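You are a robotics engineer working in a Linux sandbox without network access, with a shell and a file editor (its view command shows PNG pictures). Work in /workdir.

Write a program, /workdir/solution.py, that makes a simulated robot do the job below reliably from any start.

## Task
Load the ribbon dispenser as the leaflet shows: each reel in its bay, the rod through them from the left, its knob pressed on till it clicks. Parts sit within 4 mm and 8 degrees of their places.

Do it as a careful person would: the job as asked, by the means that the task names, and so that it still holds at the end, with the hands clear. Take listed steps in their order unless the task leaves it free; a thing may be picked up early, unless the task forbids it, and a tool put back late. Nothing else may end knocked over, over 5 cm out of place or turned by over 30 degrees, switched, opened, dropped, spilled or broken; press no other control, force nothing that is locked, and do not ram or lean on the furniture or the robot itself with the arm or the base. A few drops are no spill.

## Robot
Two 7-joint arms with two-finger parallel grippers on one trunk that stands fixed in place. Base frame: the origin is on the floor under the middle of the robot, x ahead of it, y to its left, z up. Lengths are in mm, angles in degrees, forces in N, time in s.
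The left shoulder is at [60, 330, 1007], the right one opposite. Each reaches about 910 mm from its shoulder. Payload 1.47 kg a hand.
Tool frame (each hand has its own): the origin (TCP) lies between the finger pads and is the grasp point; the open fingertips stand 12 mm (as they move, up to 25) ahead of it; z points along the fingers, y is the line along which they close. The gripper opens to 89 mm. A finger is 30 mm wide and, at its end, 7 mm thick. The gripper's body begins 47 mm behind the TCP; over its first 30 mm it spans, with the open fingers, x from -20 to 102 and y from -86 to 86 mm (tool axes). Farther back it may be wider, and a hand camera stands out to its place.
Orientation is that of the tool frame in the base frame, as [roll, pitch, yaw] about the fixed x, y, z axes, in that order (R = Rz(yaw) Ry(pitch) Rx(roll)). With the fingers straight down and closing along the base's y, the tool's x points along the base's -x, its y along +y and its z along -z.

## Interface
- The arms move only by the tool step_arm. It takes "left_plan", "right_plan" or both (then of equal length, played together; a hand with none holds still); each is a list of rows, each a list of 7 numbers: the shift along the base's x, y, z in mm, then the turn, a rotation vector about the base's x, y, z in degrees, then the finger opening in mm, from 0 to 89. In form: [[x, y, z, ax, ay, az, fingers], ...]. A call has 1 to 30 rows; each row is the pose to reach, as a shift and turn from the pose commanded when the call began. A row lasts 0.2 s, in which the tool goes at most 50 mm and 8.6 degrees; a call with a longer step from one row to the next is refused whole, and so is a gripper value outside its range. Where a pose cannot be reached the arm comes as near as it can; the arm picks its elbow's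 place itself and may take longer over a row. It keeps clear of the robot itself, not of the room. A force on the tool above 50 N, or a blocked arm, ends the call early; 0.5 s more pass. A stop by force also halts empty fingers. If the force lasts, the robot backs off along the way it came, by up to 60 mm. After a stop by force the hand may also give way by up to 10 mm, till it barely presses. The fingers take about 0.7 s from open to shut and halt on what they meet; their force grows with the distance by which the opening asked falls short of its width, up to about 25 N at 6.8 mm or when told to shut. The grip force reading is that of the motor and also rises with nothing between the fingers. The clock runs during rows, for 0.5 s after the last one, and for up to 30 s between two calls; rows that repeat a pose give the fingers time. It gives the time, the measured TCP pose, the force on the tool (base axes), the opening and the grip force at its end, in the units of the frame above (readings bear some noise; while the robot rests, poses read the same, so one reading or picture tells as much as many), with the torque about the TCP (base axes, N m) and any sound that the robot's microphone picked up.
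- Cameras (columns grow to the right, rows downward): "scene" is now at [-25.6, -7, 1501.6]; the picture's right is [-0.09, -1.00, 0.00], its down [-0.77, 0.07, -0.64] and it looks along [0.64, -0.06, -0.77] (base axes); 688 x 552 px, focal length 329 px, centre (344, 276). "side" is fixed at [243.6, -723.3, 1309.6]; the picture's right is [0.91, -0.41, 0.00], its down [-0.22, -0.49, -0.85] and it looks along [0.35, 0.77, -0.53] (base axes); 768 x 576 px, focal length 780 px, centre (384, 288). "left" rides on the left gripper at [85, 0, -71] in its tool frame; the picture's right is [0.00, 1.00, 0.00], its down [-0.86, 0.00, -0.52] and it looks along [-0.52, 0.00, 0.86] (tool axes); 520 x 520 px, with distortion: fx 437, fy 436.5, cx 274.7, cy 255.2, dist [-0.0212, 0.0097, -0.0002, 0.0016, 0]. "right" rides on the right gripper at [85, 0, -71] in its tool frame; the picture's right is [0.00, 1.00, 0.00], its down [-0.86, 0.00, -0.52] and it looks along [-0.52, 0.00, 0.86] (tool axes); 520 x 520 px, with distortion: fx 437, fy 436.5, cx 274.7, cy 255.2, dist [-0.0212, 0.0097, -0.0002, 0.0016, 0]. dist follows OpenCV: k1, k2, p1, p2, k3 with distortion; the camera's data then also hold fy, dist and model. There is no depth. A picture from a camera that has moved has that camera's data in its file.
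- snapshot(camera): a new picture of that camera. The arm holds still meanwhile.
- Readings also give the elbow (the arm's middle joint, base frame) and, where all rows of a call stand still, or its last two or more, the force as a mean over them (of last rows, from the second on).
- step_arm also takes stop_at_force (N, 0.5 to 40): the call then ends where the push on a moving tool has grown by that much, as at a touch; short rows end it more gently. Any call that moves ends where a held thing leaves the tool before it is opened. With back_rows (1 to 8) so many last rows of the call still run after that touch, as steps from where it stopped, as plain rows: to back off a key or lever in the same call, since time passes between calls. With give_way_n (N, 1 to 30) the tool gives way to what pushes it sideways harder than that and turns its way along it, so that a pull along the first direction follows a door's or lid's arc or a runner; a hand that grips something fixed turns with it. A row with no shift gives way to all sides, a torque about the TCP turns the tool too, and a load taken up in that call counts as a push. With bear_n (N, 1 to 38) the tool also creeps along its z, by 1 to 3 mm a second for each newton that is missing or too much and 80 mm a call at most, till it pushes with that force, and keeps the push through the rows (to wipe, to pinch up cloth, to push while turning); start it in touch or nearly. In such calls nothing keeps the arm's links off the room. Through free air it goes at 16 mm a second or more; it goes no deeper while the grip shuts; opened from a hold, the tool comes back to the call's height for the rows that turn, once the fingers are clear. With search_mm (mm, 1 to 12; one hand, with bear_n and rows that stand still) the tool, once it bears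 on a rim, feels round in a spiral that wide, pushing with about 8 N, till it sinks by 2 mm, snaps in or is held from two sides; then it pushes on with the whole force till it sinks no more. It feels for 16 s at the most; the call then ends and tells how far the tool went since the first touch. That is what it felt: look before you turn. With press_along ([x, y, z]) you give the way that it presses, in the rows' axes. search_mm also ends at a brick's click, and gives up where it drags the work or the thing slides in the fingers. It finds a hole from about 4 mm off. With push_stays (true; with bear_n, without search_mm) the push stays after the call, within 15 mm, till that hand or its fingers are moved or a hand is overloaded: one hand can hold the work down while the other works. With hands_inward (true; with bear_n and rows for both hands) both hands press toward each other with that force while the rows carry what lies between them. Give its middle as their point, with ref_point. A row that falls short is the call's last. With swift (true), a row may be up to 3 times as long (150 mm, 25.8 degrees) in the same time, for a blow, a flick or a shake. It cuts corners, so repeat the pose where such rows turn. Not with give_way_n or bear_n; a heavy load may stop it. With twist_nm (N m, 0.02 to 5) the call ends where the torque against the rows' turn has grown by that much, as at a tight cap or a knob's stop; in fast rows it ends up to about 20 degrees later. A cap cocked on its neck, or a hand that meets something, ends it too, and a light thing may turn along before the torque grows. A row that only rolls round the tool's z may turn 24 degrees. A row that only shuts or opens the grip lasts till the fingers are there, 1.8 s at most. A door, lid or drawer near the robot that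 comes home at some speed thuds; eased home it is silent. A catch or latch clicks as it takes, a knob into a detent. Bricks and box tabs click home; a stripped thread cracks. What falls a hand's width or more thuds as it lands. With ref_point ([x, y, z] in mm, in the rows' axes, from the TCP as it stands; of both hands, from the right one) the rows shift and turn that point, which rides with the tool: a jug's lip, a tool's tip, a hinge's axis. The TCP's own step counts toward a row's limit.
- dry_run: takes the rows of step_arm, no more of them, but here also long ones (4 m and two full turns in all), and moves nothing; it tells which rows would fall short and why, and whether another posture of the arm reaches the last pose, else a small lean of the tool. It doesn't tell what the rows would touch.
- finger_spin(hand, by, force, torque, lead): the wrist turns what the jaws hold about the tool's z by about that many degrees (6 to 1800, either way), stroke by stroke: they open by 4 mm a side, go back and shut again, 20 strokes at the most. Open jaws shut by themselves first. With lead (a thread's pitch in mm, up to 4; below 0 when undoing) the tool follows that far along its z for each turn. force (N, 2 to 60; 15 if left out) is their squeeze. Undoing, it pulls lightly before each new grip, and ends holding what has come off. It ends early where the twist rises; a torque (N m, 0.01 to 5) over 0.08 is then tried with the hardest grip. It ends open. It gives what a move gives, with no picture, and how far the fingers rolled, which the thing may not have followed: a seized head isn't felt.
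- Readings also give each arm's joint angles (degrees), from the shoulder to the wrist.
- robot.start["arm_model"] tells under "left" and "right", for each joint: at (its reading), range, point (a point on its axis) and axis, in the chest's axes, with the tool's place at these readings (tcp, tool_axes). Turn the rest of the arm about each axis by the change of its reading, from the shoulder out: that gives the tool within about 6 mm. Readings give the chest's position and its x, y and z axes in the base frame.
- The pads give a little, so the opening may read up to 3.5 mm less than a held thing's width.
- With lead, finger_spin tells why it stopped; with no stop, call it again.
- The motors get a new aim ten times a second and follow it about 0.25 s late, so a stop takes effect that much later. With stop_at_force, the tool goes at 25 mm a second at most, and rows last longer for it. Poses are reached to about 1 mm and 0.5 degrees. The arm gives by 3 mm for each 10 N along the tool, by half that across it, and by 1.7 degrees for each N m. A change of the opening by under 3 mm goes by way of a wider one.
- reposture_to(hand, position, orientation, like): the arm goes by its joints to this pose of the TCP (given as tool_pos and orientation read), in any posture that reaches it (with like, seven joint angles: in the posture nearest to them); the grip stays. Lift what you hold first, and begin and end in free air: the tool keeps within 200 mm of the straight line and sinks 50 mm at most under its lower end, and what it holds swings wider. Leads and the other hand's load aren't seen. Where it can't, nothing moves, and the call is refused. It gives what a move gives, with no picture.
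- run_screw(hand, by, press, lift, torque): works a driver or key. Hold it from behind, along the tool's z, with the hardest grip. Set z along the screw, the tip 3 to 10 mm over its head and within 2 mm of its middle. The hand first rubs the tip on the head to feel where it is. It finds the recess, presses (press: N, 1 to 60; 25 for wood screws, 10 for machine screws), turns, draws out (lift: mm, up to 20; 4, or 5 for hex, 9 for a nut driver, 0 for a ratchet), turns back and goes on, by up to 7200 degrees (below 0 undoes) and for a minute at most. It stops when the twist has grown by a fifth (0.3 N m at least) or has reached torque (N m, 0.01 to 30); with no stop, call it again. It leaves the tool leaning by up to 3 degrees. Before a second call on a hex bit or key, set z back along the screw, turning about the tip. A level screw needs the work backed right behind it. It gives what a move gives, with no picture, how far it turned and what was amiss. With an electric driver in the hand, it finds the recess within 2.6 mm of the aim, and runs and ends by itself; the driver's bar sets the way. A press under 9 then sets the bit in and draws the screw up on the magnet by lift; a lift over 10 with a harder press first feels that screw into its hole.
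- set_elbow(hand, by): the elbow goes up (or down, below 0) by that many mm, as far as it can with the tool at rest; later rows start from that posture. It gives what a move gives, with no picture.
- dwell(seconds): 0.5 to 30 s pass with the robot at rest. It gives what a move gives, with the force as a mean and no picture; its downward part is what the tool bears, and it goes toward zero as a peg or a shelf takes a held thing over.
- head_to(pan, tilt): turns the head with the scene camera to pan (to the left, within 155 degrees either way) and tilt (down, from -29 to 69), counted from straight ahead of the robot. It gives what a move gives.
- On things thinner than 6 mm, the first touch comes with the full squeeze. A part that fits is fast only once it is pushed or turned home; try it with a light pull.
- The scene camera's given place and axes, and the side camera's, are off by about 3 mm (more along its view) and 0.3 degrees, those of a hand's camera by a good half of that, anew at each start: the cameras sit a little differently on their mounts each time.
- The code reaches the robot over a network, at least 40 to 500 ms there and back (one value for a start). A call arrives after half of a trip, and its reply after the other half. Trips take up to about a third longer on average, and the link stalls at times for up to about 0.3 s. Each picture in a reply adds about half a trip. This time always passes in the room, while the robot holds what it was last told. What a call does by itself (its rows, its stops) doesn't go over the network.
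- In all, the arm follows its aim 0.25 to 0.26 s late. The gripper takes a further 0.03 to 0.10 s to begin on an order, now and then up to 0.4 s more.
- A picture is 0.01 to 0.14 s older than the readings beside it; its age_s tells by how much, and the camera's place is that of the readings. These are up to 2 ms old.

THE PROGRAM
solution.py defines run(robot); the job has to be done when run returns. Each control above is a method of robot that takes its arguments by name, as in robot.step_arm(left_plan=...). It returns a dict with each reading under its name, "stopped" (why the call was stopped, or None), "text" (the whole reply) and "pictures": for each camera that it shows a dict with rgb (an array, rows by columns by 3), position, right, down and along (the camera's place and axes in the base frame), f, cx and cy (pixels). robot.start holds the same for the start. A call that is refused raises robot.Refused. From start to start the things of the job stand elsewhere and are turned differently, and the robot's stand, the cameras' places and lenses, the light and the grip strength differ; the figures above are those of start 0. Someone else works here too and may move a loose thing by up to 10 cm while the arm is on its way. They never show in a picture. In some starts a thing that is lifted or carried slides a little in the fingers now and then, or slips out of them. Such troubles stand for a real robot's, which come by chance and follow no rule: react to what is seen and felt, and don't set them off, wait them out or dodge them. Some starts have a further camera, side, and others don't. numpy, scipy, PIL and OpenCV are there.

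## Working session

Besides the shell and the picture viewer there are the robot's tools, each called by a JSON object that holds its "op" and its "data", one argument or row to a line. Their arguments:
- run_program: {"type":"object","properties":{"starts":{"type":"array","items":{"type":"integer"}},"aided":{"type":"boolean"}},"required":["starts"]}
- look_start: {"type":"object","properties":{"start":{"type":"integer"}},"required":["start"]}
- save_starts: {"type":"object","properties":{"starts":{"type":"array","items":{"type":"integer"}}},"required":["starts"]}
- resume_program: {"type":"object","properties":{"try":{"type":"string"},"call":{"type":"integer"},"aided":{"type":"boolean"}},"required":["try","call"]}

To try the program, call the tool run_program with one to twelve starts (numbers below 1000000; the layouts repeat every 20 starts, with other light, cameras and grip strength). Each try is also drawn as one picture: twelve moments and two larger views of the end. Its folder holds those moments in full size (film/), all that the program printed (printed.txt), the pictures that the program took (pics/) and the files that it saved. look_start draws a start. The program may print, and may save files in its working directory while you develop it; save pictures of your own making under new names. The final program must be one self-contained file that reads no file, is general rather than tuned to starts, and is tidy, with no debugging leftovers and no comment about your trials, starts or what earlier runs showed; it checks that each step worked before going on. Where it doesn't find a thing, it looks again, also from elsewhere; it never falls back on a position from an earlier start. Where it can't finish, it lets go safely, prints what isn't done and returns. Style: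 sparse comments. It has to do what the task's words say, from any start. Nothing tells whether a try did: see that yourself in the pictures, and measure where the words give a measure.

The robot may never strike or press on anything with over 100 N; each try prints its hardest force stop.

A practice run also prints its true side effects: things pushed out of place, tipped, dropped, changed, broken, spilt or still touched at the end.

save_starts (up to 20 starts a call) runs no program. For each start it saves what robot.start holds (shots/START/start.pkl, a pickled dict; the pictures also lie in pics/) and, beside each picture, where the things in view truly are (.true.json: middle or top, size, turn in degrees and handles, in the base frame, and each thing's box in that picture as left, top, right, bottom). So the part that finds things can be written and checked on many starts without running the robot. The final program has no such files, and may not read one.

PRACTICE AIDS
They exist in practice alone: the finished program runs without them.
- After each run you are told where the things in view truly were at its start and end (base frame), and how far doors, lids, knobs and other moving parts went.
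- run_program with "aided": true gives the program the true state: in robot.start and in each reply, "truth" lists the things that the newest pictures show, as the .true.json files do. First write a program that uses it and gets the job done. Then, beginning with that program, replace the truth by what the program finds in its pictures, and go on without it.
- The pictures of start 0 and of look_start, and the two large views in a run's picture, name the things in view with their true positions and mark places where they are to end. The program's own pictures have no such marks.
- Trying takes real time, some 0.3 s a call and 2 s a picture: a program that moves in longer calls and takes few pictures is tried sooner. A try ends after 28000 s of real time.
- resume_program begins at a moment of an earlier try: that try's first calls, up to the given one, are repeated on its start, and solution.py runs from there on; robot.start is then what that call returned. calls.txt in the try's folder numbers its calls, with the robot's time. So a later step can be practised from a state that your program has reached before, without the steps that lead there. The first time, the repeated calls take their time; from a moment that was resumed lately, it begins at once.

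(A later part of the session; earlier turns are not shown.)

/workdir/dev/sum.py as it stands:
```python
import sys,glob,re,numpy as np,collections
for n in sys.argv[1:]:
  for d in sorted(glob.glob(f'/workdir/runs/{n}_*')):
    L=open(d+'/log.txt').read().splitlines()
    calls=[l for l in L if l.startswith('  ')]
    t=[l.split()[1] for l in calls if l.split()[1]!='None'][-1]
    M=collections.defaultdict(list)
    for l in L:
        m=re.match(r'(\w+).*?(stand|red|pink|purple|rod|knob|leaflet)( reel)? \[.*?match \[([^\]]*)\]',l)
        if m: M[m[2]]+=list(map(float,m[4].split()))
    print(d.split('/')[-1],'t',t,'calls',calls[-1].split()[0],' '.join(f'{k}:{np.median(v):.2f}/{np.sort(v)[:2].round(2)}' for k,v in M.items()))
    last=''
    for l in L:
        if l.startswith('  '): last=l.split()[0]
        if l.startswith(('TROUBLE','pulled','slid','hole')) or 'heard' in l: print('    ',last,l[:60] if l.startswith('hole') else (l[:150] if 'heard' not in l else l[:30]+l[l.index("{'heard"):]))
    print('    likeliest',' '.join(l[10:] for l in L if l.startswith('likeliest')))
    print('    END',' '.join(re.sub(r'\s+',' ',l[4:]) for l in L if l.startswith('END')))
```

{"op": "run_program", "data": {
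  "starts": [2,3,5,6,7,8,9,10,11,12,13,14],
  "aided": true
}}

```text
start 2: the program ran to its end; ended at 1155 s after 464 calls; force stops 0; side effects: dispenser pink spool on the floor; picture: runs/012_start2/film.png
truly, at the start (base frame, mm): ribbon dispenser stand middle [617.0, 5.0, 774.0], turned -74.0 degrees; satin ribbon reel middle [596.0, -266.0, 777.0], turned 157.0 degrees; satin ribbon reel middle [533.0, -239.0, 777.0], turned 157.0 degrees; satin ribbon reel middle [648.0, -289.0, 777.0], turned 157.0 degrees; dispenser rod middle [555.0, 210.0, 766.0], turned -67.0 degrees; rod knob middle [600.0, 156.0, 764.0], turned 78.0 degrees; rod rest middle [582.0, 201.0, 753.0], turned -100.0 degrees; letter peg middle [475.0, 480.0, 767.0], turned -90.0 degrees; letter peg middle [420.0, 480.0, 767.0], turned -90.0 degrees; letter peg middle [530.0, 480.0, 767.0], turned -90.0 degrees; letter rack middle [475.0, 480.0, 750.0], turned -90.0 degrees
truly, at the end (base frame, mm): ribbon dispenser stand middle [618.0, 2.0, 774.0], turned -74.0 degrees; satin ribbon reel middle [608.0, 34.0, 789.0], turned 16.0 degrees; satin ribbon reel middle [290.0, -846.0, 17.0], turned 73.0 degrees; satin ribbon reel middle [511.0, 3.0, 767.0], turned -100.0 degrees; dispenser rod middle [555.0, 210.0, 766.0], turned -67.0 degrees; rod knob middle [600.0, 156.0, 764.0], turned 78.0 degrees; letter peg middle [420.0, 480.0, 767.0], turned -90.0 degrees; letter peg middle [475.0, 480.0, 767.0], turned -90.0 degrees; letter rack middle [475.0, 480.0, 750.0], turned -90.0 degrees; letter peg middle [530.0, 480.0, 767.0], turned -90.0 degrees; peg holder middle [475.0, 665.0, 758.0], turned -90.0 degrees; spool cradle middle [585.0, -262.0, 752.0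], turned -23.0 degrees; stamp handle middle [575.0, 665.0, 790.0], turned -90.0 degrees; handle rest middle [575.0, 665.0, 749.0], turned -90.0 degrees; rod rest middle [582.0, 201.0, 753.0], turned -100.0 degrees
While loading the purple reel: the purple reel does not show in the fingers.
While loading the purple reel: not in place: pink reel.
While loading the pink reel: the pink reel was not found.
While loading the pink reel: the pink reel was not found.
While loading the pink reel: the pink reel was not found.
While loading the pink reel: the pink reel was not found.
While loading the pink reel: the pink reel was not found.
While loading the pink reel: the pink reel was not found.
While loading the pink reel: the pink reel was not found.
While loading the pink reel: the pink reel was not found.
Stopped, since the pink reel was not found. Not done: loading the pink reel, loading the purple reel, threading the rod, pressing the knob on

start 3: the program ran to its end; ended at 854 s after 366 calls; force stops 0; side effects: none; picture: runs/012_start3/film.png
truly, at the start (base frame, mm): ribbon dispenser stand middle [702.0, 37.0, 774.0], turned 73.0 degrees; satin ribbon reel middle [679.0, -148.0, 777.0], turned -180.0 degrees; satin ribbon reel middle [610.0, -148.0, 777.0], turned -180.0 degrees; satin ribbon reel middle [736.0, -148.0, 777.0], turned -180.0 degrees; dispenser rod middle [667.0, 273.0, 766.0], turned -35.0 degrees; rod knob middle [734.0, 252.0, 764.0], turned 110.0 degrees; letter peg middle [520.0, 530.0, 767.0], turned -90.0 degrees; letter peg middle [575.0, 530.0, 767.0], turned -90.0 degrees; peg holder middle [575.0, 715.0, 758.0], turned -90.0 degrees; letter rack middle [575.0, 530.0, 750.0], turned -90.0 degrees; spool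 cradle middle [667.0, -148.0, 752.0], turned 0.0 degrees; letter peg middle [630.0, 530.0, 767.0], turned -90.0 degrees; letter peg middle [520.0, 900.0, 767.0], turned -90.0 degrees; stamp handle middle [675.0, 715.0, 790.0], turned -90.0 degrees; letter peg middle [575.0, 900.0, 767.0], turned -90.0 degrees; handle rest middle [675.0, 715.0, 749.0], turned -90.0 degrees
truly, at the end (base frame, mm): ribbon dispenser stand middle [637.0, -2.0, 774.0], turned -90.0 degrees; satin ribbon reel middle [637.0, 32.0, 789.0], turned -179.0 degrees; satin ribbon reel middle [637.0, 1.0, 789.0], turned 0.0 degrees; satin ribbon reel middle [637.0, -33.0, 789.0], turned 0.0 degrees; dispenser rod middle [637.0, 1.0, 791.0], turned 0.0 degrees; rod knob middle [602.0, 108.0, 751.0], turned 0.0 degrees; letter peg middle [520.0, 530.0, 767.0], turned -90.0 degrees; letter peg middle [575.0, 530.0, 767.0], turned -90.0 degrees; letter rack middle [575.0, 530.0, 750.0], turned -90.0 degrees; letter peg middle [630.0, 530.0, 767.0], turned -90.0 degrees
While pressing the knob on: no hand can grip the knob.
While pressing the knob on: no hand can grip the knob.
While pressing the knob on: no hand can grip the knob.
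While pressing the knob on: no hand can grip the knob.
While pressing the knob on: no hand can grip the knob.
While pressing the knob on: no hand can grip the knob.
While pressing the knob on: no hand can grip the knob.
While pressing the knob on: no hand can grip the knob.
Stopped, since no hand can grip the knob. Not done: pressing the knob on

start 5: the program ran to its end; ended at 657 s after 319 calls; force stops 0; side effects: none; picture: runs/012_start5/film.png
truly, at the start (base frame, mm): ribbon dispenser stand middle [628.0, -166.0, 774.0], turned -122.0 degrees; satin ribbon reel middle [652.0, -305.0, 777.0], turned -180.0 degrees; satin ribbon reel middle [583.0, -305.0, 777.0], turned -180.0 degrees; satin ribbon reel middle [709.0, -305.0, 777.0], turned -180.0 degrees; dispenser rod middle [593.0, 96.0, 766.0], turned -46.0 degrees; rod knob middle [655.0, 63.0, 764.0], turned 99.0 degrees; rod rest middle [621.0, 98.0, 753.0], turned -78.0 degrees; letter peg middle [470.0, 430.0, 767.0], turned -90.0 degrees; letter peg middle [525.0, 430.0, 767.0], turned -90.0 degrees; letter rack middle [525.0, 430.0, 750.0], turned -90.0 degrees; letter peg middle [580.0, 430.0, 767.0], turned -90.0 degrees
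truly, at the end (base frame, mm): ribbon dispenser stand middle [582.0, -96.0, 774.0], turned -90.0 degrees; satin ribbon reel middle [582.0, -62.0, 789.0], turned -180.0 degrees; satin ribbon reel middle [582.0, -93.0, 789.0], turned -179.0 degrees; satin ribbon reel middle [582.0, -127.0, 789.0], turned -180.0 degrees; dispenser rod middle [582.0, -93.0, 791.0], turned 0.0 degrees; rod knob middle [582.0, -164.0, 791.0], turned 0.0 degrees; letter peg middle [470.0, 430.0, 767.0], turned -90.0 degrees; letter peg middle [525.0, 430.0, 767.0], turned -90.0 degrees; letter rack middle [525.0, 430.0, 750.0], turned -90.0 degrees; letter peg middle [580.0, 430.0, 767.0], turned -90.0 degrees; peg holder middle [525.0, 615.0, 758.0], turned -90.0 degrees; stamp handle middle [625.0, 615.0, 790.0], turned -90.0 degrees; spool cradle middle [640.0, -305.0, 752.0], turned 0.0 degrees; handle rest middle [625.0, 615.0, 749.0], turned -90.0 degrees
The dispenser is loaded.

start 6: the program ran to its end; ended at 900 s after 394 calls; force stops 0; side effects: none; picture: runs/012_start6/film.png
truly, at the start (base frame, mm): ribbon dispenser stand middle [639.0, -53.0, 774.0], turned 54.0 degrees; satin ribbon reel middle [636.0, -210.0, 777.0], turned -169.0 degrees; satin ribbon reel middle [569.0, -224.0, 777.0], turned -169.0 degrees; satin ribbon reel middle [692.0, -199.0, 777.0], turned -169.0 degrees; dispenser rod middle [601.0, 211.0, 766.0], turned -73.0 degrees; rod knob middle [641.0, 153.0, 764.0], turned 72.0 degrees; rod rest middle [627.0, 200.0, 753.0], turned -106.0 degrees; letter peg middle [470.0, 430.0, 767.0], turned -90.0 degrees; letter peg middle [525.0, 430.0, 767.0], turned -90.0 degrees; letter rack middle [525.0, 430.0, 750.0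], turned -90.0 degrees; letter peg middle [580.0, 430.0, 767.0], turned -90.0 degrees
truly, at the end (base frame, mm): ribbon dispenser stand middle [602.0, -31.0, 774.0], turned -90.0 degrees; satin ribbon reel middle [602.0, 3.0, 789.0], turned -180.0 degrees; satin ribbon reel middle [602.0, -28.0, 789.0], turned 180.0 degrees; satin ribbon reel middle [602.0, -62.0, 789.0], turned -1.0 degrees; dispenser rod middle [602.0, -28.0, 791.0], turned 180.0 degrees; rod knob middle [553.0, -145.0, 751.0], turned -70.0 degrees; letter peg middle [470.0, 430.0, 767.0], turned -90.0 degrees; letter peg middle [525.0, 430.0, 767.0], turned -90.0 degrees; letter rack middle [525.0, 430.0, 750.0], turned -90.0 degrees; letter peg middle [580.0, 430.0, 767.0], turned -90.0 degrees; peg holder middle [525.0, 615.0, 758.0], turned -90.0 degrees; stamp handle middle [625.0, 615.0, 790.0], turned -90.0 degrees; handle rest middle [625.0, 615.0, 749.0], turned -90.0 degrees
While pressing the knob on: no hand can grip the knob.
While pressing the knob on: no hand can grip the knob.
While pressing the knob on: no hand can grip the knob.
While pressing the knob on: no hand can grip the knob.
While pressing the knob on: no hand can grip the knob.
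While pressing the knob on: no hand can grip the knob.
While pressing the knob on: no hand can grip the knob.
While pressing the knob on: no hand can grip the knob.
Stopped, since no hand can grip the knob. Not done: pressing the knob on

start 7: the program ran to its end; ended at 284 s after 124 calls; force stops 0; side effects: none; picture: runs/012_start7/film.png
truly, at the start (base frame, mm): ribbon dispenser stand middle [550.0, -21.0, 774.0], turned -172.0 degrees; satin ribbon reel middle [550.0, -319.0, 777.0], turned -179.0 degrees; satin ribbon reel middle [481.0, -321.0, 777.0], turned -179.0 degrees; satin ribbon reel middle [607.0, -318.0, 777.0], turned -179.0 degrees; dispenser rod middle [488.0, 196.0, 766.0], turned -73.0 degrees; rod knob middle [528.0, 138.0, 764.0], turned 71.0 degrees; rod rest middle [514.0, 184.0, 753.0], turned -106.0 degrees; spool cradle middle [538.0, -320.0, 752.0], turned 1.0 degrees; letter peg middle [425.0, 430.0, 767.0], turned -90.0 degrees; letter peg middle [480.0, 430.0, 767.0], turned -90.0 degrees; letter peg middle [370.0, 430.0, 767.0], turned -90.0 degrees; letter rack middle [425.0, 430.0, 750.0], turned -90.0 degrees; leaflet middle [744.0, -95.0, 873.0], turned -90.0 degrees
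truly, at the end (base frame, mm): ribbon dispenser stand middle [550.0, -21.0, 774.0], turned -172.0 degrees; satin ribbon reel middle [550.0, -319.0, 777.0], turned -179.0 degrees; satin ribbon reel middle [481.0, -321.0, 777.0], turned -179.0 degrees; satin ribbon reel middle [607.0, -318.0, 777.0], turned -179.0 degrees; dispenser rod middle [488.0, 196.0, 766.0], turned -73.0 degrees; rod knob middle [528.0, 138.0, 764.0], turned 71.0 degrees; letter peg middle [370.0, 430.0, 767.0], turned -90.0 degrees; letter peg middle [425.0, 430.0, 767.0], turned -90.0 degrees; letter rack middle [425.0, 430.0, 750.0], turned -90.0 degrees; letter peg middle [480.0, 430.0, 767.0], turned -90.0 degrees; peg holder middle [425.0, 615.0, 758.0], turned -90.0 degrees; stamp handle middle [525.0, 615.0, 790.0], turned -90.0 degrees; spool cradle middle [538.0, -320.0, 752.0], turned 1.0 degrees; handle rest middle [525.0, 615.0, 749.0], turned -90.0 degrees; rod rest middle [514.0, 184.0, 753.0], turned -106.0 degrees
While setting the stand: the stand is not where it was.
While setting the stand: the stand is not where it was.
While setting the stand: the stand is not where it was.
While setting the stand: the stand is not where it was.
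While setting the stand: the stand is not where it was.
While setting the stand: the stand is not where it was.
While setting the stand: the stand is not where it was.
While setting the stand: the stand is not where it was.
Stopped, since the stand is not where it was. Not done: setting the stand, loading the red reel, loading the pink reel, loading the purple reel, threading the rod, pressing the knob on

start 8: the program ran to its end; ended at 1562 s after 703 calls; force stops 0; side effects: none; picture: runs/012_start8/film.png
truly, at the start (base frame, mm): ribbon dispenser stand middle [612.0, -64.0, 774.0], turned 166.0 degrees; satin ribbon reel middle [697.0, -242.0, 777.0], turned 174.0 degrees; satin ribbon reel middle [628.0, -235.0, 777.0], turned 174.0 degrees; satin ribbon reel middle [754.0, -248.0, 777.0], turned 174.0 degrees; dispenser rod middle [602.0, 211.0, 766.0], turned -70.0 degrees; rod knob middle [645.0, 156.0, 764.0], turned 75.0 degrees; rod rest middle [628.0, 202.0, 753.0], turned -102.0 degrees; letter peg middle [470.0, 480.0, 767.0], turned -90.0 degrees; letter peg middle [525.0, 480.0, 767.0], turned -90.0 degrees; letter rack middle [525.0, 480.0, 750.0], turned -90.0 degrees; letter peg middle [580.0, 480.0, 767.0], turned -90.0 degrees
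truly, at the end (base frame, mm): ribbon dispenser stand middle [612.0, -21.0, 774.0], turned -90.0 degrees; satin ribbon reel middle [612.0, 13.0, 789.0], turned 0.0 degrees; satin ribbon reel middle [612.0, -17.0, 789.0], turned 0.0 degrees; satin ribbon reel middle [612.0, -52.0, 789.0], turned 180.0 degrees; dispenser rod middle [612.0, -18.0, 791.0], turned 180.0 degrees; rod knob middle [667.0, -37.0, 751.0], turned -9.0 degrees; letter peg middle [470.0, 480.0, 767.0], turned -90.0 degrees; letter peg middle [525.0, 480.0, 767.0], turned -90.0 degrees; letter rack middle [525.0, 480.0, 750.0], turned -90.0 degrees; letter peg middle [580.0, 480.0, 767.0], turned -90.0 degrees; peg holder middle [525.0, 665.0, 758.0], turned -90.0 degrees; stamp handle middle [625.0, 665.0, 790.0], turned -90.0 degrees
While loading the red reel: the red reel does not go into its bay.
While loading the red reel: the red reel does not go into its bay.
While loading the pink reel: the pink reel slipped out of the fingers.
While loading the pink reel: the fingers met something at the pink reel.
While loading the pink reel: the pink reel does not go into its bay.
While threading the rod: the rod slipped out of the fingers.
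While pressing the knob on: the knob slipped out of the fingers.
While pressing the knob on: the knob slipped out of the fingers.
While pressing the knob on: no hand can grip the knob.
While pressing the knob on: no hand can grip the knob.
While pressing the knob on: no hand can grip the knob.
While pressing the knob on: no hand can grip the knob.
While pressing the knob on: no hand can grip the knob.
While pressing the knob on: no hand can grip the knob.
Stopped, since no hand can grip the knob. Not done: pressing the knob on

start 9: the program ran to its end; ended at 670 s after 369 calls; force stops 0; side effects: none; picture: runs/012_start9/film.png
truly, at the start (base frame, mm): ribbon dispenser stand middle [596.0, -70.0, 774.0], turned -5.0 degrees; satin ribbon reel middle [600.0, -243.0, 777.0], turned -176.0 degrees; satin ribbon reel middle [531.0, -248.0, 777.0], turned -176.0 degrees; satin ribbon reel middle [657.0, -239.0, 777.0], turned -176.0 degrees; dispenser rod middle [577.0, 221.0, 766.0], turned -55.0 degrees; rod knob middle [633.0, 178.0, 764.0], turned 89.0 degrees; rod rest middle [606.0, 218.0, 753.0], turned -88.0 degrees; spool cradle middle [588.0, -244.0, 752.0], turned 4.0 degrees; letter peg middle [420.0, 480.0, 767.0], turned -90.0 degrees; letter peg middle [475.0, 480.0, 767.0], turned -90.0 degrees; letter peg middle [530.0, 480.0, 767.0], turned -90.0 degrees; leaflet middle [794.0, -45.0, 873.0], turned -90.0 degrees; letter rack middle [475.0, 480.0, 750.0], turned -90.0 degrees
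truly, at the end (base frame, mm): ribbon dispenser stand middle [577.0, -61.0, 774.0], turned -90.0 degrees; satin ribbon reel middle [578.0, -28.0, 789.0], turned 179.0 degrees; satin ribbon reel middle [577.0, -58.0, 789.0], turned 180.0 degrees; satin ribbon reel middle [577.0, -93.0, 789.0], turned 180.0 degrees; dispenser rod middle [577.0, -58.0, 791.0], turned 180.0 degrees; rod knob middle [577.0, -130.0, 791.0], turned 0.0 degrees; letter peg middle [420.0, 480.0, 767.0], turned -90.0 degrees; letter peg middle [475.0, 480.0, 767.0], turned -90.0 degrees; letter rack middle [475.0, 480.0, 750.0], turned -90.0 degrees; letter peg middle [530.0, 480.0, 767.0], turned -90.0 degrees; peg holder middle [475.0, 665.0, 758.0], turned -90.0 degrees; stamp handle middle [575.0, 665.0, 790.0], turned -90.0 degrees; spool cradle middle [588.0, -244.0, 752.0], turned 4.0 degrees; handle rest middle [575.0, 665.0, 749.0], turned -90.0 degrees; rod rest middle [605.0, 218.0, 753.0], turned -88.0 degrees
While setting the stand: the stand is not where it was.
The dispenser is loaded.

start 10: the program ran to its end; ended at 1751 s after 745 calls; force stops 0; side effects: dispenser purple spool on the floor; dispenser rod on the floor; dispenser knob is still touched; picture: runs/012_start10/film.png
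truly, at the start (base frame, mm): ribbon dispenser stand middle [695.0, -80.0, 774.0], turned 13.0 degrees; satin ribbon reel middle [699.0, -277.0, 777.0], turned -172.0 degrees; satin ribbon reel middle [631.0, -287.0, 777.0], turned -172.0 degrees; satin ribbon reel middle [756.0, -270.0, 777.0], turned -172.0 degrees; dispenser rod middle [663.0, 158.0, 766.0], turned -47.0 degrees; rod knob middle [724.0, 124.0, 764.0], turned 98.0 degrees; letter peg middle [520.0, 480.0, 767.0], turned -90.0 degrees; letter peg middle [575.0, 480.0, 767.0], turned -90.0 degrees; peg holder middle [575.0, 665.0, 758.0], turned -90.0 degrees; letter rack middle [575.0, 480.0, 750.0], turned -90.0 degrees; letter peg middle [630.0, 480.0, 767.0], turned -90.0 degrees; stamp handle middle [675.0, 665.0, 790.0], turned -90.0 degrees; letter peg middle [520.0, 850.0, 767.0], turned -90.0 degrees
truly, at the end (base frame, mm): ribbon dispenser stand middle [271.0, -576.0, 754.0], turned -123.0 degrees; satin ribbon reel middle [290.0, -547.0, 769.0], turned -33.0 degrees; satin ribbon reel middle [273.0, -573.0, 769.0], turned 147.0 degrees; satin ribbon reel middle [-1816.0, -1075.0, 13.0], turned 21.0 degrees; dispenser rod middle [421.0, -385.0, 8.0], turned -1.0 degrees; rod knob middle [352.0, -415.0, 1027.0], turned -125.0 degrees; letter peg middle [520.0, 480.0, 767.0], turned -90.0 degrees; letter peg middle [575.0, 480.0, 767.0], turned -90.0 degrees; letter rack middle [575.0, 480.0, 750.0], turned -90.0 degrees; letter peg middle [630.0, 480.0, 767.0], turned -90.0 degrees; peg holder middle [575.0, 665.0, 758.0], turned -90.0 degrees
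While setting the stand: the views of the stand disagree.
While setting the stand: the views of the stand disagree.
While setting the stand: the views of the stand disagree.
While setting the stand: the views of the stand disagree.
While setting the stand: the views of the stand disagree.
While setting the stand: the views of the stand disagree.
While loading the pink reel: the stand is not where it was.
While loading the pink reel: the stand is not where it was.
While loading the pink reel: the stand is not where it was.
While loading the purple reel: the stand is not where it was.
While loading the purple reel: the stand is not where it was.
While loading the purple reel: the stand is not where it was.
While loading the purple reel: the stand is not where it was.
While pressing the knob on: the stand is not where it was.
While pressing the knob on: the knob is not fast.
While pressing the knob on: the stand was not found.
While pressing the knob on: there is no place to put the knob down.
While pressing the knob on: the stand was not found.
While pressing the knob on: the stand was not found.
While pressing the knob on: there is no place to put the knob down.
While pressing the knob on: the stand was not found.
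Stopped, since the stand was not found. Not done: pressing the knob on

start 11: the program ran to its end; ended at 1889 s after 827 calls; force stops 0; side effects: dispenser stand on the floor; dispenser red spool on the floor; dispenser pink spool on the floor; dispenser purple spool on the floor; dispenser rod on the floor; picture: runs/012_start11/film.png
truly, at the start (base frame, mm): ribbon dispenser stand middle [575.0, -163.0, 774.0], turned -32.0 degrees; satin ribbon reel middle [585.0, -344.0, 777.0], turned 175.0 degrees; satin ribbon reel middle [516.0, -338.0, 777.0], turned 175.0 degrees; satin ribbon reel middle [642.0, -349.0, 777.0], turned 175.0 degrees; dispenser rod middle [558.0, 178.0, 766.0], turned -56.0 degrees; rod knob middle [613.0, 134.0, 764.0], turned 89.0 degrees; rod rest middle [586.0, 175.0, 753.0], turned -89.0 degrees
truly, at the end (base frame, mm): ribbon dispenser stand middle [319.0, -306.0, 34.0], turned 90.0 degrees; satin ribbon reel middle [320.0, -341.0, 53.0], turned 10.0 degrees; satin ribbon reel middle [320.0, -312.0, 56.0], turned 116.0 degrees; satin ribbon reel middle [319.0, -275.0, 48.0], turned 0.0 degrees; dispenser rod middle [319.0, -380.0, 48.0], turned 160.0 degrees; rod knob middle [532.0, -2.0, 752.0], turned -174.0 degrees; letter peg middle [420.0, 430.0, 767.0], turned -90.0 degrees; letter peg middle [475.0, 430.0, 767.0], turned -90.0 degrees; letter rack middle [475.0, 430.0, 750.0], turned -90.0 degrees; letter peg middle [530.0, 430.0, 767.0], turned -90.0 degrees; peg holder middle [475.0, 615.0, 758.0], turned -90.0 degrees; spool cradle middle [573.0, -342.0, 752.0], turned -5.0 degrees; stamp handle middle [575.0, 615.0, 790.0], turned -90.0 degrees; handle rest middle [575.0,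 615.0, 749.0], turned -90.0 degrees
While loading the pink reel: the stand is not where it was.
While loading the pink reel: the stand is not where it was.
While loading the pink reel: the stand is not where it was.
While loading the purple reel: the purple reel does not show in the fingers.
While loading the purple reel: not in place: pink reel.
While loading the purple reel: the stand is not where it was.
While loading the purple reel: the stand is not where it was.
While pressing the knob on: the knob cannot be gripped as planned.
While pressing the knob on: the stand is not where it was.
While pressing the knob on: the stand is not where it was.
While pressing the knob on: the knob does not show in the fingers.
While pressing the knob on: the knob does not show in the fingers.
While pressing the knob on: the stand was not found.
While pressing the knob on: the stand was not found.
While pressing the knob on: the stand was not found.
Stopped, since the stand was not found. Not done: pressing the knob on

start 12: the program ran to its end; ended at 675 s after 351 calls; force stops 0; side effects: none; picture: runs/012_start12/film.png
truly, at the start (base frame, mm): ribbon dispenser stand middle [585.0, -148.0, 774.0], turned -56.0 degrees; satin ribbon reel middle [643.0, -370.0, 777.0], turned 156.0 degrees; satin ribbon reel middle [580.0, -342.0, 777.0], turned 156.0 degrees; satin ribbon reel middle [696.0, -393.0, 777.0], turned 156.0 degrees; dispenser rod middle [634.0, 132.0, 766.0], turned -44.0 degrees; rod knob middle [697.0, 101.0, 764.0], turned 101.0 degrees; spool cradle middle [632.0, -365.0, 752.0], turned -24.0 degrees; leaflet middle [845.0, -159.0, 873.0], turned -90.0 degrees; letter peg middle [470.0, 380.0, 767.0], turned -90.0 degrees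; letter peg middle [525.0, 380.0, 767.0], turned -90.0 degrees; rod rest middle [662.0, 135.0, 753.0], turned -76.0 degrees
truly, at the end (base frame, mm): ribbon dispenser stand middle [584.0, -62.0, 774.0], turned -90.0 degrees; satin ribbon reel middle [584.0, -28.0, 789.0], turned 0.0 degrees; satin ribbon reel middle [584.0, -59.0, 789.0], turned 0.0 degrees; satin ribbon reel middle [584.0, -93.0, 789.0], turned 0.0 degrees; dispenser rod middle [584.0, -59.0, 791.0], turned -180.0 degrees; rod knob middle [584.0, -130.0, 791.0], turned -180.0 degrees; letter peg middle [470.0, 380.0, 767.0], turned -90.0 degrees; letter peg middle [525.0, 380.0, 767.0], turned -90.0 degrees; letter rack middle [525.0, 380.0, 750.0], turned -90.0 degrees; peg holder middle [525.0, 565.0, 758.0], turned -90.0 degrees; letter peg middle [580.0, 380.0, 767.0], turned -90.0 degrees; stamp handle middle [625.0, 565.0, 790.0], turned -90.0 degrees; spool cradle middle [632.0, -366.0, 752.0], turned -24.0 degrees; handle rest middle [625.0, 565.0, 749.0], turned -90.0 degrees; letter peg middle [470.0, 750.0, 767.0], turned -90.0 degrees; letter peg middle [525.0, 750.0, 767.0], turned -90.0 degrees
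The dispenser is loaded.

start 13: the program ran to its end; ended at 1163 s after 509 calls; force stops 0; side effects: dispenser pink spool on the floor; picture: runs/012_start13/film.png
truly, at the start (base frame, mm): ribbon dispenser stand middle [621.0, -88.0, 774.0], turned -155.0 degrees; satin ribbon reel middle [645.0, -273.0, 777.0], turned -173.0 degrees; satin ribbon reel middle [577.0, -282.0, 777.0], turned -173.0 degrees; satin ribbon reel middle [702.0, -266.0, 777.0], turned -173.0 degrees; dispenser rod middle [603.0, 193.0, 766.0], turned -66.0 degrees; rod knob middle [650.0, 140.0, 764.0], turned 79.0 degrees; peg holder middle [525.0, 665.0, 758.0], turned -90.0 degrees; stamp handle middle [625.0, 665.0, 790.0], turned -90.0 degrees; letter peg middle [470.0, 480.0, 767.0], turned -90.0 degrees; letter peg middle [525.0, 480.0, 767.0], turned -90.0 degrees; handle rest middle [625.0, 665.0, 749.0], turned -90.0 degrees; letter rack middle [525.0, 480.0, 750.0], turned -90.0 degrees; letter peg middle [580.0, 480.0, 767.0], turned -90.0 degrees; letter peg middle [470.0, 850.0, 767.0], turned -90.0 degrees; letter peg middle [525.0, 850.0, 767.0], turned -90.0 degrees; letter rack middle [525.0, 850.0, 750.0], turned -90.0 degrees
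truly, at the end (base frame, mm): ribbon dispenser stand middle [634.0, -32.0, 774.0], turned -91.0 degrees; satin ribbon reel middle [635.0, 3.0, 789.0], turned -1.0 degrees; satin ribbon reel middle [796.0, -308.0, 17.0], turned 105.0 degrees; satin ribbon reel middle [567.0, -142.0, 767.0], turned 110.0 degrees; dispenser rod middle [603.0, 193.0, 766.0], turned -66.0 degrees; rod knob middle [650.0, 140.0, 764.0], turned 79.0 degrees; letter peg middle [470.0, 480.0, 767.0], turned -90.0 degrees; letter peg middle [525.0, 480.0, 767.0], turned -90.0 degrees; letter rack middle [525.0, 480.0, 750.0], turned -90.0 degrees; letter peg middle [580.0, 480.0, 767.0], turned -90.0 degrees; peg holder middle [525.0, 665.0, 758.0], turned -90.0 degrees; spool cradle middle [634.0, -275.0, 752.0], turned 8.0 degrees; stamp handle middle [625.0, 665.0, 790.0], turned -90.0 degrees
While setting the stand: the stand slipped out of the fingers.
While loading the purple reel: the purple reel does not show in the fingers.
While loading the purple reel: not in place: pink reel.
While loading the pink reel: the pink reel was not found.
While loading the pink reel: the pink reel was not found.
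While loading the pink reel: the pink reel was not found.
While loading the pink reel: the pink reel was not found.
While loading the pink reel: the pink reel was not found.
While loading the pink reel: the pink reel was not found.
While loading the pink reel: the pink reel was not found.
While loading the pink reel: the pink reel was not found.
Stopped, since the pink reel was not found. Not done: loading the pink reel, loading the purple reel, threading the rod, pressing the knob on

start 14: the program ran to its end; ended at 816 s after 335 calls; force stops 0; side effects: none; picture: runs/012_start14/film.png
truly, at the start (base frame, mm): ribbon dispenser stand middle [600.0, -90.0, 774.0], turned 111.0 degrees; satin ribbon reel middle [628.0, -339.0, 777.0], turned -173.0 degrees; satin ribbon reel middle [560.0, -348.0, 777.0], turned -173.0 degrees; satin ribbon reel middle [685.0, -332.0, 777.0], turned -173.0 degrees; dispenser rod middle [613.0, 206.0, 766.0], turned -73.0 degrees; rod knob middle [653.0, 149.0, 764.0], turned 72.0 degrees; rod rest middle [639.0, 195.0, 753.0], turned -105.0 degrees
truly, at the end (base frame, mm): ribbon dispenser stand middle [602.0, -29.0, 774.0], turned -90.0 degrees; satin ribbon reel middle [602.0, 5.0, 789.0], turned -37.0 degrees; satin ribbon reel middle [562.0, -158.0, 767.0], turned 110.0 degrees; satin ribbon reel middle [685.0, -332.0, 777.0], turned -101.0 degrees; dispenser rod middle [613.0, 206.0, 766.0], turned -73.0 degrees; rod knob middle [653.0, 149.0, 764.0], turned 72.0 degrees; letter peg middle [470.0, 430.0, 767.0], turned -90.0 degrees; letter peg middle [525.0, 430.0, 767.0], turned -90.0 degrees; letter rack middle [525.0, 430.0, 750.0], turned -90.0 degrees; letter peg middle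 [580.0, 430.0, 767.0], turned -90.0 degrees; peg holder middle [525.0, 615.0, 758.0], turned -90.0 degrees; spool cradle middle [616.0, -341.0, 752.0], turned 7.0 degrees; stamp handle middle [625.0, 615.0, 790.0], turned -90.0 degrees; handle rest middle [625.0, 615.0, 749.0], turned -90.0 degrees
While setting the stand: the views of the stand disagree.
While setting the stand: the views of the stand disagree.
While setting the stand: the views of the stand disagree.
While setting the stand: the views of the stand disagree.
While loading the pink reel: the pink reel slipped out of the fingers.
While loading the pink reel: the stand is not where it was.
While loading the pink reel: the stand is not where it was.
While loading the pink reel: the pink reel cannot be gripped as planned.
While loading the pink reel: the stand is not where it was.
While loading the pink reel: the stand is not where it was.
While loading the pink reel: the stand is not where it was.
While loading the pink reel: the stand is not where it was.
Stopped, since the stand is not where it was. Not done: loading the pink reel, loading the purple reel, threading the rod, pressing the knob on
```

```bash
cd /workdir; cp -r dev dev_bak2; python dev/sum.py 012 | grep -v 'likeliest\|was not found\|no hand can' | cut -c1-170
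```

```text
012_start10 t 1748.7 calls 745 leaflet:0.71/[0.71] stand:0.41/[0. 0.] red:0.65/[0.59 0.6 ] pink:0.69/[0.61 0.63] purple:0.68/[0.64 0.66] rod:0.66/[0.55 0.61] knob:0.63/[0
     16 TROUBLE the views of the stand disagree
     31 TROUBLE the views of the stand disagree
     46 TROUBLE the views of the stand disagree
     61 TROUBLE the views of the stand disagree
     76 TROUBLE the views of the stand disagree
     91 TROUBLE the views of the stand disagree
     192 TROUBLE the stand is not where it was
     207 TROUBLE the stand is not where it was
     218 TROUBLE the stand is not where it was
     286 TROUBLE the stand is not where it was
     297 TROUBLE the stand is not where it was
     308 TROUBLE the stand is not where it was
     344 TROUBLE the stand is not where it was
     438 hole -0.13 knob [723.75 124.81 763.88] yaw 100.21 pitch -0.4
     469 hole 0.21 knob [613.81  75.13 751.05] yaw 90.44 pitch 1.72 m
     481 hole 0.96 knob [ 630.76 -140.73  836.64] yaw 90.08 pitch -1.
     490 TROUBLE the stand is not where it was
     503 hole 0.87 knob [ 631.67 -136.26  837.33] yaw 89.33 pitch -0.
     522   522 1164.6 right n3 [-0.  2.{'heard': 'snap'}
     528 pulled [73.56 -0.1  49.76] True
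     531 slid knob [ 631.41 -137.77  784.23] yaw 85.15 pitch 42.59 match [0.45] ('local', array([-4.61,  0.14, 23.96]), array([ 42.09,   3.65, -38.71])) ([631.
     531 pulled [68.87  0.08 44.23] True
     534 pulled [68.61 -0.44 62.26] True
     535 TROUBLE the knob is not fast
     549   549 1222.5 left n25 [-255.6 {'heard': 'pop, thud, thud, thud'}
     550   550 1224.1 left n5 [ -0.1  -{'heard': 'thud'}
     593 TROUBLE there is no place to put the knob down
     693 TROUBLE there is no place to put the knob down
    END red reel [-33.19 -0.14 50.25] pink reel [-3.39 0.11 49.74] purple reel [31.54 -0.14 50.31] rod [-66.12 -0.15 51.94]
012_start11 t 1889.1 calls 827 leaflet:0.66/[0.66] stand:0.42/[0. 0.] red:0.61/[0.27 0.3 ] pink:0.62/[0.16 0.16] purple:0.62/[0.39 0.4 ] rod:0.61/[0.48 0.52] knob:0.60/[0
     134 TROUBLE the stand is not where it was
     145 TROUBLE the stand is not where it was
     160 TROUBLE the stand is not where it was
     260 TROUBLE the purple reel does not show in the fingers
     274 TROUBLE not in place: pink reel
     344 TROUBLE the stand is not where it was
     398 TROUBLE the stand is not where it was
     498 hole -0.13 knob [612.9  134.57 763.97] yaw 90.93 pitch -0.94
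     503 TROUBLE the knob cannot be gripped as planned
     516 hole 0.28 knob [612.9  134.74 764.36] yaw 91.70 pitch -0.31 
     547 hole 0.49 knob [516.5   47.1  750.84] yaw 20.83 pitch 1.26 m
     560 hole 0.85 knob [ 581.43 -165.32  835.96] yaw 91.63 pitch -2.
     568 TROUBLE the stand is not where it was
     581 hole 0.82 knob [ 579.38 -165.44  837.36] yaw 91.25 pitch -0.
     589 TROUBLE the stand is not where it was
     616 hole 0.49 knob [517.11  43.49 750.72] yaw 20.88 pitch 1.47 m
     629 hole 0.86 knob [ 580.65 -165.08  838.37] yaw 91.70 pitch -3.
     647   647 1396.2 right n3 [-0.1  2{'heard': 'snap'}
     653 pulled [78.92 -0.47 48.86] True
     656 TROUBLE the knob does not show in the fingers
     661 TROUBLE the knob does not show in the fingers
     686   686 1499.2 left n30 [ 101.9 {'heard': 'pop, thud, thud'}
    END red reel [-33.54 -0.21 49.93] pink reel [-2.61 0.02 49.34] purple reel [31.65 0.03 49.4 ] rod [-66.26 0.23 50.89]
012_start12 t 674.7 calls 351 leaflet:0.78/[0.78] stand:0.54/[0.17 0.43] red:0.61/[0.56 0.56] pink:0.66/[0.57 0.59] purple:0.63/[0.56 0.57] rod:0.66/[0.55 0.55] knob:0.63
     273 hole -0.14 knob [696.35 101.14 763.62] yaw 103.32 pitch -0.7
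     306 hole 0.36 knob [565.72  67.59 750.95] yaw 90.41 pitch 1.74 m
     317 hole 1.05 knob [ 583.27 -153.41  836.61] yaw 89.97 pitch -2.
     338   338 647.5 right n3 [-0.  2. {'heard': 'snap'}
     344 pulled [66.4  -0.17 49.33] True
    END red reel [-34.11 -0.07 50.23] pink reel [-3.37 0.13 49.9 ] purple reel [31.09 0.1 50.03] rod [-67.03 -0.43 52.94] knob [69.98 0.59 50.2 ]
012_start13 t 1162.8 calls 509 leaflet:0.81/[0.81] stand:0.50/[0.21 0.26] red:0.62/[0.55 0.58] pink:0.07/[0. 0.] purple:0.62/[0.38 0.48]
     29 TROUBLE the stand slipped out of the fingers
     155 TROUBLE the purple reel does not show in the fingers
     159   159 315.2 right n25 [-283.5 {'heard': 'thud, thud'}
     169 TROUBLE not in place: pink reel
    END red reel [-35.6 -0.24 49.78]
012_start14 t 816.3 calls 335 leaflet:0.72/[0.72] stand:0.53/[0.18 0.19] red:0.63/[0.57 0.61] pink:0.61/[0.07 0.26]
     44 TROUBLE the views of the stand disagree
     64 TROUBLE the views of the stand disagree
     84 TROUBLE the views of the stand disagree
     104 TROUBLE the views of the stand disagree
     180 TROUBLE the pink reel slipped out of the fingers
     203 TROUBLE the stand is not where it was
     215 TROUBLE the stand is not where it was
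     241 TROUBLE the pink reel cannot be gripped as planned
     262 TROUBLE the stand is not where it was
     273 TROUBLE the stand is not where it was
     308 TROUBLE the stand is not where it was
     319 TROUBLE the stand is not where it was
    END red reel [-33.92 -0.08 49.27]
012_start2 t 1155.3 calls 464 leaflet:0.79/[0.79] stand:0.52/[0.25 0.46] red:0.61/[0.53 0.55] pink:0.08/[0. 0.] purple:0.61/[0.36 0.58]
     159 TROUBLE the purple reel does not show in the fingers
     173 TROUBLE not in place: pink reel
     266   266 599.4 left n26 [ -86.9 -{'heard': 'thud'}
     267   267 600.7 dwell  {'heard': '{'heard': 'thud'} cpu 61
    END red reel [-33.99 -0.26 49.45]
012_start3 t 852.4 calls 366 leaflet:0.72/[0.72] stand:0.51/[0.21 0.41] red:0.59/[0.55 0.56] pink:0.68/[0.54 0.58] purple:0.65/[0.56 0.59] rod:0.53/[0.51 0.51] knob:0.52/
     232 hole -0.12 knob [733.84 252.38 764.04] yaw 111.67 pitch -0.8
     263 hole 0.20 knob [601.6  107.97 750.83] yaw 89.27 pitch 1.45 m
     277 hole 0.23 knob [602.06 107.29 750.  ] yaw 90.07 pitch 1.42 m
     291 hole 0.22 knob [601.72 107.82 750.85] yaw 90.34 pitch 1.52 m
     305 hole 0.23 knob [601.69 107.82 750.66] yaw 90.29 pitch 1.84 m
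     320 hole 0.22 knob [601.74 107.57 750.3 ] yaw 90.29 pitch 1.62 m
     334 hole 0.22 knob [601.86 107.2  749.81] yaw 90.30 pitch 1.61 m
     348 hole 0.20 knob [601.86 107.5  750.17] yaw 90.87 pitch 1.86 m
     362 hole 0.18 knob [601.74 107.63 750.33] yaw 90.54 pitch 1.89 m
    END red reel [-33.7 -0.5 50.06] pink reel [-2.56 0.11 49.26] purple reel [31.36 -0.11 49.73] rod [-66.55 -0.02 51.63]
012_start5 t 656.6 calls 319 leaflet:0.79/[0.79] stand:0.54/[0.22 0.46] red:0.65/[0.59 0.6 ] pink:0.71/[0.6  0.61] purple:0.68/[0.63 0.63] rod:0.69/[0.55 0.59] knob:0.69/
     267 hole 0.48 knob [654.62  62.85 764.43] yaw 101.85 pitch -0.09
     279 hole 0.81 knob [ 583.43 -188.54  839.05] yaw 90.35 pitch -0.
     306   306 626.6 right n3 [-0.  2. {'heard': 'snap'}
     312 pulled [70.27  0.39 50.75] True
    END red reel [-34.06 -0.28 50.26] pink reel [-3.24 -0.18 49.9 ] purple reel [31.16 -0.26 49.95] rod [-66.69 0.1 52.05] knob [69.73 0.52 50.36]
012_start6 t 898.3 calls 394 leaflet:0.80/[0.8] stand:0.49/[0.19 0.43] red:0.62/[0.56 0.56] pink:0.69/[0.57 0.57] purple:0.66/[0.55 0.56] rod:0.57/[0.56 0.56] knob:0.55/[
     260 hole -0.14 knob [640.61 153.83 763.92] yaw 74.39 pitch -0.96
     288 hole 0.41 knob [ 553.27 -145.33  750.89] yaw 19.69 pitch 2.8
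     303 hole 0.38 knob [ 553.2  -145.09  751.02] yaw 20.13 pitch 2.1
     317 hole 0.39 knob [ 553.07 -144.94  750.95] yaw 20.26 pitch 2.2
     332 hole 0.42 knob [ 552.76 -145.35  750.68] yaw 20.08 pitch 1.7
     346 hole 0.40 knob [ 553.02 -145.13  750.92] yaw 19.99 pitch 2.2
     361 hole 0.43 knob [ 552.88 -145.23  751.01] yaw 20.14 pitch 1.2
     375 hole 0.41 knob [ 552.97 -145.03  750.72] yaw 20.09 pitch 2.2
     391 hole 0.44 knob [ 552.96 -145.11  750.74] yaw 20.06 pitch 1.4
    END red reel [-33.74 -0.06 49.99] pink reel [-3.08 0.13 49.49] purple reel [31.48 0.15 49.52] rod [-66.78 0.43 51.07]
012_start7 t 283.7 calls 124 leaflet:0.71/[0.71] stand:0.54/[0.19 0.29]
     16 TROUBLE the stand is not where it was
     31 TROUBLE the stand is not where it was
     46 TROUBLE the stand is not where it was
     61 TROUBLE the stand is not where it was
     76 TROUBLE the stand is not where it was
     91 TROUBLE the stand is not where it was
     106 TROUBLE the stand is not where it was
     121 TROUBLE the stand is not where it was
    END 
012_start8 t 1560.2 calls 703 leaflet:0.67/[0.67] stand:0.55/[0.17 0.45] red:0.64/[0.27 0.53] pink:0.69/[0.18 0.51] purple:0.67/[0.48 0.55] rod:0.59/[0.19 0.53] knob:0.52
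     110 TROUBLE the red reel does not go into its bay
     121 slid red reel [611.37  16.26 858.08] yaw 89.81 pitch 1.45 match [0.65] ('local', array([0.2 , 0.16, 7.46]), array([56.69, -0.01,  8.32])) ([611.0, 16.
     186 TROUBLE the red reel does not go into its bay
     285 TROUBLE the pink reel slipped out of the fingers
     300 TROUBLE the fingers met something at the pink reel
     364 TROUBLE the pink reel does not go into its bay
     475 TROUBLE the rod slipped out of the fingers
     545 hole -0.14 knob [645.   156.07 763.93] yaw 77.08 pitch -1.00
     561   561 1093.1 left n16 [ -75.9 {'heard': 'thud'}
     562 TROUBLE the knob slipped out of the fingers
     580 hole 0.19 knob [681.75 -72.53 751.11] yaw 141.34 pitch 0.24 
     598 TROUBLE the knob slipped out of the fingers
     613 hole -0.17 knob [666.46 -37.11 750.51] yaw -99.72 pitch -0.9
     616 hole -0.19 knob [666.79 -37.68 749.83] yaw -99.38 pitch -0.3
     631 hole -0.17 knob [666.31 -36.97 750.23] yaw -99.06 pitch -0.7
     634 hole -0.15 knob [666.59 -37.69 749.52] yaw -99.15 pitch -0.2
     648 hole -0.17 knob [666.64 -37.24 750.26] yaw -99.02 pitch -0.6
     662 hole -0.15 knob [666.47 -37.24 749.98] yaw -99.17 pitch -0.4
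     665 hole -0.14 knob [666.99 -36.42 752.36] yaw -98.98 pitch -0.3
     680 hole -0.17 knob [666.45 -37.32 750.25] yaw -99.24 pitch -0.3
     683 hole -0.18 knob [666.62 -37.44 749.93] yaw -99.17 pitch -0.3
     697 hole -0.15 knob [666.29 -37.32 749.94] yaw -99.56 pitch -0.6
     700 hole -0.16 knob [666.39 -37.27 749.93] yaw -98.86 pitch -0.8
    END red reel [-34.07 -0.45 50.53] pink reel [-2.95 -0.02 49.72] purple reel [31.36 -0.03 49.97] rod [-66.78 -0.04 51.6 ]
012_start9 t 669.5 calls 369 leaflet:0.75/[0.75] stand:0.56/[0.06 0.09] red:0.66/[0.59 0.62] pink:0.72/[0.62 0.66] purple:0.71/[0.62 0.64] rod:0.61/[0.59 0.59] knob:0.66/
     24 TROUBLE the stand is not where it was
     284 hole -0.14 knob [632.44 177.51 764.42] yaw 91.42 pitch -0.59
     316 hole 0.51 knob [516.95  62.99 751.02] yaw 20.54 pitch 1.97 m
     328 hole 0.92 knob [ 576.67 -154.31  835.64] yaw 89.82 pitch -3.
     356   356 643.0 right n3 [0. 2. 0.{'heard': 'snap'}
     362 pulled [69.92 -0.23 50.62] True
    END red reel [-33.99 -0.5 50.53] pink reel [-3.07 -0.2 49.95] purple reel [31.34 -0.18 50.02] rod [-66.57 -0.25 52.06] knob [70.9 0.89 49.62]
```

```bash
cd /workdir; for s in 7 10 14; do echo $s; grep -v '^  ' runs/012_start$s/log.txt | head -7 | cut -c1-200; done; ls runs/012_start7 | grep '^o01'; ls runs/012_start10 | grep '^o01\|^o19'; ls runs/012_start14 | grep '^o04\|^o20';  ls runs/012_start11 | grep '^o13'
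```

```text
7
leaflet leaflet [655.65 -95.6  740.  ] yaw -90.10 pitch 0.00 match [0.71]  
track stand [543.8  -25.05 738.29] yaw -91.12 pitch 0.00 match [0.19]  ([550.0, -21.0, 774.0], -172.0, 0)
likeliest [0.54 0.44]
search stand [548.75 -16.53 742.41] yaw -172.01 pitch 0.00 match [0.54]  ([550.0, -21.0, 774.0], -172.0, 0)
track stand [553.91 -20.   742.38] yaw -172.09 pitch -0.00 match [0.54]  ([550.0, -21.0, 774.0], -172.0, 0)
track stand [556.78 -23.29 743.75] yaw -171.96 pitch 0.00 match [0.3]  ([550.0, -21.0, 774.0], -172.0, 0)
TROUBLE the stand is not where it was
10
leaflet leaflet [797.12 -47.46 740.  ] yaw -90.16 pitch 0.00 match [0.71]  
track stand [687.35 -79.98 735.18] yaw -90.21 pitch -0.00 match [0.18]  ([695.0, -80.0, 774.0], 13.0, 0)
likeliest [0.56 0.32]
search stand [696.62 -83.43 733.81] yaw 12.73 pitch 0.00 match [0.56]  ([695.0, -80.0, 774.0], 13.0, 0)
track stand [692.29 -79.14 733.59] yaw 12.60 pitch -0.00 match [0.6]  ([695.0, -80.0, 774.0], 13.0, 0)
track stand [697.93 -75.96 734.32] yaw 12.79 pitch 0.00 match [0.58]  ([695.0, -80.0, 774.0], 13.0, 0)
likeliest [1.17 1.07]
14
leaflet leaflet [745.54 -92.64 740.  ] yaw -90.05 pitch 0.00 match [0.72]  
track stand [592.67 -92.21 741.51] yaw -89.51 pitch -0.00 match [0.2]  ([600.0, -90.0, 774.0], 111.0, 0)
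likeliest [0.54 0.45]
search stand [601.11 -90.36 736.05] yaw 110.85 pitch -0.00 match [0.54]  ([600.0, -90.0, 774.0], 111.0, 0)
track stand [599.28 -91.68 736.33] yaw 110.92 pitch 0.00 match [0.52]  ([600.0, -90.0, 774.0], 111.0, 0)
track stand [598.67 -88.82 736.38] yaw 110.89 pitch 0.00 match [0.47]  ([600.0, -90.0, 774.0], 111.0, 0)
likeliest [1.52 1.28]
o010_002_track_stand.jpg
o010_003_search_stand.jpg
o013_004_track_stand.jpg
o016_005_track_stand.jpg
o010_002_track_stand.jpg
o010_003_search_stand.jpg
o013_004_track_stand.jpg
o016_005_track_stand.jpg
o016_006_calibrate_stand.jpg
o016_007_calibrate_stand.jpg
o192_070_track_pink.jpg
o192_071_track_stand.jpg
o199_072_track_stand.jpg
o199_073_track_red.jpg
o199_074_verify_red.jpg
o041_010_track_stand.jpg
o044_011_track_stand.jpg
o044_012_calibrate_stand.jpg
o044_013_calibrate_stand.jpg
o203_062_track_pink.jpg
o203_063_track_stand.jpg
o134_037_track_pink.jpg
o134_038_track_stand.jpg
```

```bash
cd /workdir; grep -h '^calibrate' runs/012_start*/log.txt | sed 's/stand.*match/ /; s/(\[.*//' | tr -s ' ' | cut -c1-90 | uniq | head -40; python - <<'EOF'
import cv2,glob,numpy as np
fs=['012_start7/o016_005*','012_start10/o016_006*','012_start10/o192_071*','012_start14/o044_012*','012_start14/o203_063*','012_start11/o134_038*']
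ims=[cv2.resize(cv2.imread(glob.glob('runs/'+f)[0]),(600,600),interpolation=cv2.INTER_AREA) for f in fs]
for i,f in zip(ims,fs): cv2.putText(i,f,(5,15),0,.5,(255,255,255),1)
cv2.imwrite('v/a.png',np.vstack([np.hstack(ims[:3]),np.hstack(ims[3:])]))
EOF
grep -A3 '^  192 ' runs/012_start10/log.txt | cut -c1-170; grep -A3 '^  203 ' runs/012_start14/log.txt | cut -c1-170;grep -A3 '^  134 ' runs/012_start11/log.txt | cut -c1-170
```

```text
calibrate [-0.81 2.69 -5.78 0.23 0.12 0.03] [0.23 0.35 0.59] 
calibrate [-0.13 1.3 -6.02 -0.03 0.05 -0.06] [0.24 0.39 0.58] 
calibrate [-0.18 1.4 -5.81 -0.01 0.08 -0.05] [0.24 0.39 0.58] 
calibrate [-0.28 1.4 -6.02 0.01 0.09 -0.03] [0.24 0.39 0.58] 
calibrate [-0.26 1.88 -6.1 0.12 0.14 -0.09] [0.24 0.39 0.59] 
calibrate [-0.08 1.25 -6. -0.05 0.07 -0.02] [0.25 0.4 0.58] 
calibrate [ 1.06 0.73 -7.01 0.23 0.18 -0.15] [0.56 0.6 0.58] 
calibrate [ 0.38 2.05 -0.26 0.16 -0.17 0.04] [0.56 0.48 0.56] 
calibrate [-0.95 1.04 1.36 0.17 0.34 -0.14] [0.51 0.48 0.55] 
calibrate [-0.28 0.43 0.17 0.22 -0.09 0.03] [0.56 0.56 0.62] 
calibrate [ 0.41 1.33 -3.32 0.08 -0.14 -0.06] [0.61 0.46 0.56] 
calibrate [ 2.21 1.95 -1.07 0.22 -0.09 0. ] [0.54 0.53 0.58] 
calibrate [1.01 0.69 1.21 0.4 0.02 0. ] [0.51 0.58 0.54] 
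calibrate [-1.65 0.46 -1.81 0.07 0.08 0.16] [0.52 0.47 0.57] 
calibrate [-1.93 1.76 -3.86 0.19 0.21 0.01] [0.54 0.52 0.47] 
calibrate [-0.14 1.64 2.79 0.07 0. -0.04] [0.24 0.35 0.58] 
calibrate [-0.34 1.55 2.93 0.05 0.02 -0.05] [0.24 0.34 0.58] 
calibrate [ 0.13 1.4 2.86 0.05 -0.06 -0. ] [0.24 0.34 0.58] 
calibrate [-0.12 1.84 2.92 0.08 0.03 -0.02] [0.26 0.33 0.58] 
calibrate [ 1.45 2.51 3.71 0.05 0.05 -0.08] [0.56 0.53 0.57] 
calibrate [-0.44 0.57 0.63 0.07 0.2 -0.13] [0.53 0.55 0.57] 
calibrate [-0.51 -0.37 -2.45 -0.06 0.03 -0.06] [0.5 0.51 0.52] 
calibrate [-0.17 -1.61 0.24 0.2 0. 0.12] [0.53 0.53 0.53] 
calibrate [-1.81 0.91 -0.32 -0. 0.16 0.12] [0.5 0.5 0.57] 
calibrate [ 0.6 1.63 -1.84 0.31 0.13 -0.17] [0.54 0.52 0.57] 
calibrate [-1.62 0.15 -3.53 0.13 0.09 -0.07] [0.53 0.5 0.59] 
calibrate [-0.51 1.37 3.69 0.06 -0.07 0.01] [0.48 0.53 0.48] 
calibrate [-0.9 0.39 -2.28 -0.09 0.19 -0.01] [0.55 0.54 0.61] 
calibrate [ 1.37 0.47 -3.36 0.28 -0.07 0.08] [0.54 0.52 0.51] 
calibrate [ 0.36 1.05 -1.47 0.35 -0.18 0.04] [0.55 0.56 0.61] 
calibrate [ 2.24 2.03 -3.22 0.09 0.07 0.08] [0.54 0.56 0.58] 
calibrate [-0.46 0.33 1.46 0.23 0. 0.21] [0.49 0.51 0.57] 
  192 None snapshot right {'taken': ''} cpu 70
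track pink reel [630.01 -39.15 810.87] yaw 90.35 pitch 0.02 match [0.63] ('local', array([-0.8 , -0.11, 14.31]), array([56.39, -0.16, 10.13])) ([630.0, -39.0, 810.0], 169
track stand [630.83 -41.64 740.  ] yaw -89.60 pitch -0.00 match [0.32]  ([631.0, -41.0, 774.0], -90.0, 0)
TROUBLE the stand is not where it was
  203 None snapshot right {'taken': ''} cpu 68
track pink reel [601.58 -25.26 853.37] yaw 90.20 pitch -0.01 match [0.68] ('local', array([-10.13,  -0.06,  14.2 ]), array([10.33, -0.3 , 56.36])) ([602.0, -24.0, 853.0],
track stand [601.82 -28.4  740.  ] yaw -91.00 pitch -0.00 match [0.27]  ([602.0, -29.0, 774.0], -90.0, 0)
TROUBLE the stand is not where it was
  134 None snapshot right {'taken': ''} cpu 24
track pink reel [576.22 -57.28 854.94] yaw -89.26 pitch 0.11 match [0.62] ('local', array([-0.29, -0.69, 14.23]), array([-56.37,   0.16, -10.26])) ([577.0, -58.0, 854.0],
track stand [577.04 -60.86 740.  ] yaw -89.27 pitch -0.00 match [0.34]  ([577.0, -61.0, 774.0], -90.0, 0)
TROUBLE the stand is not where it was
```

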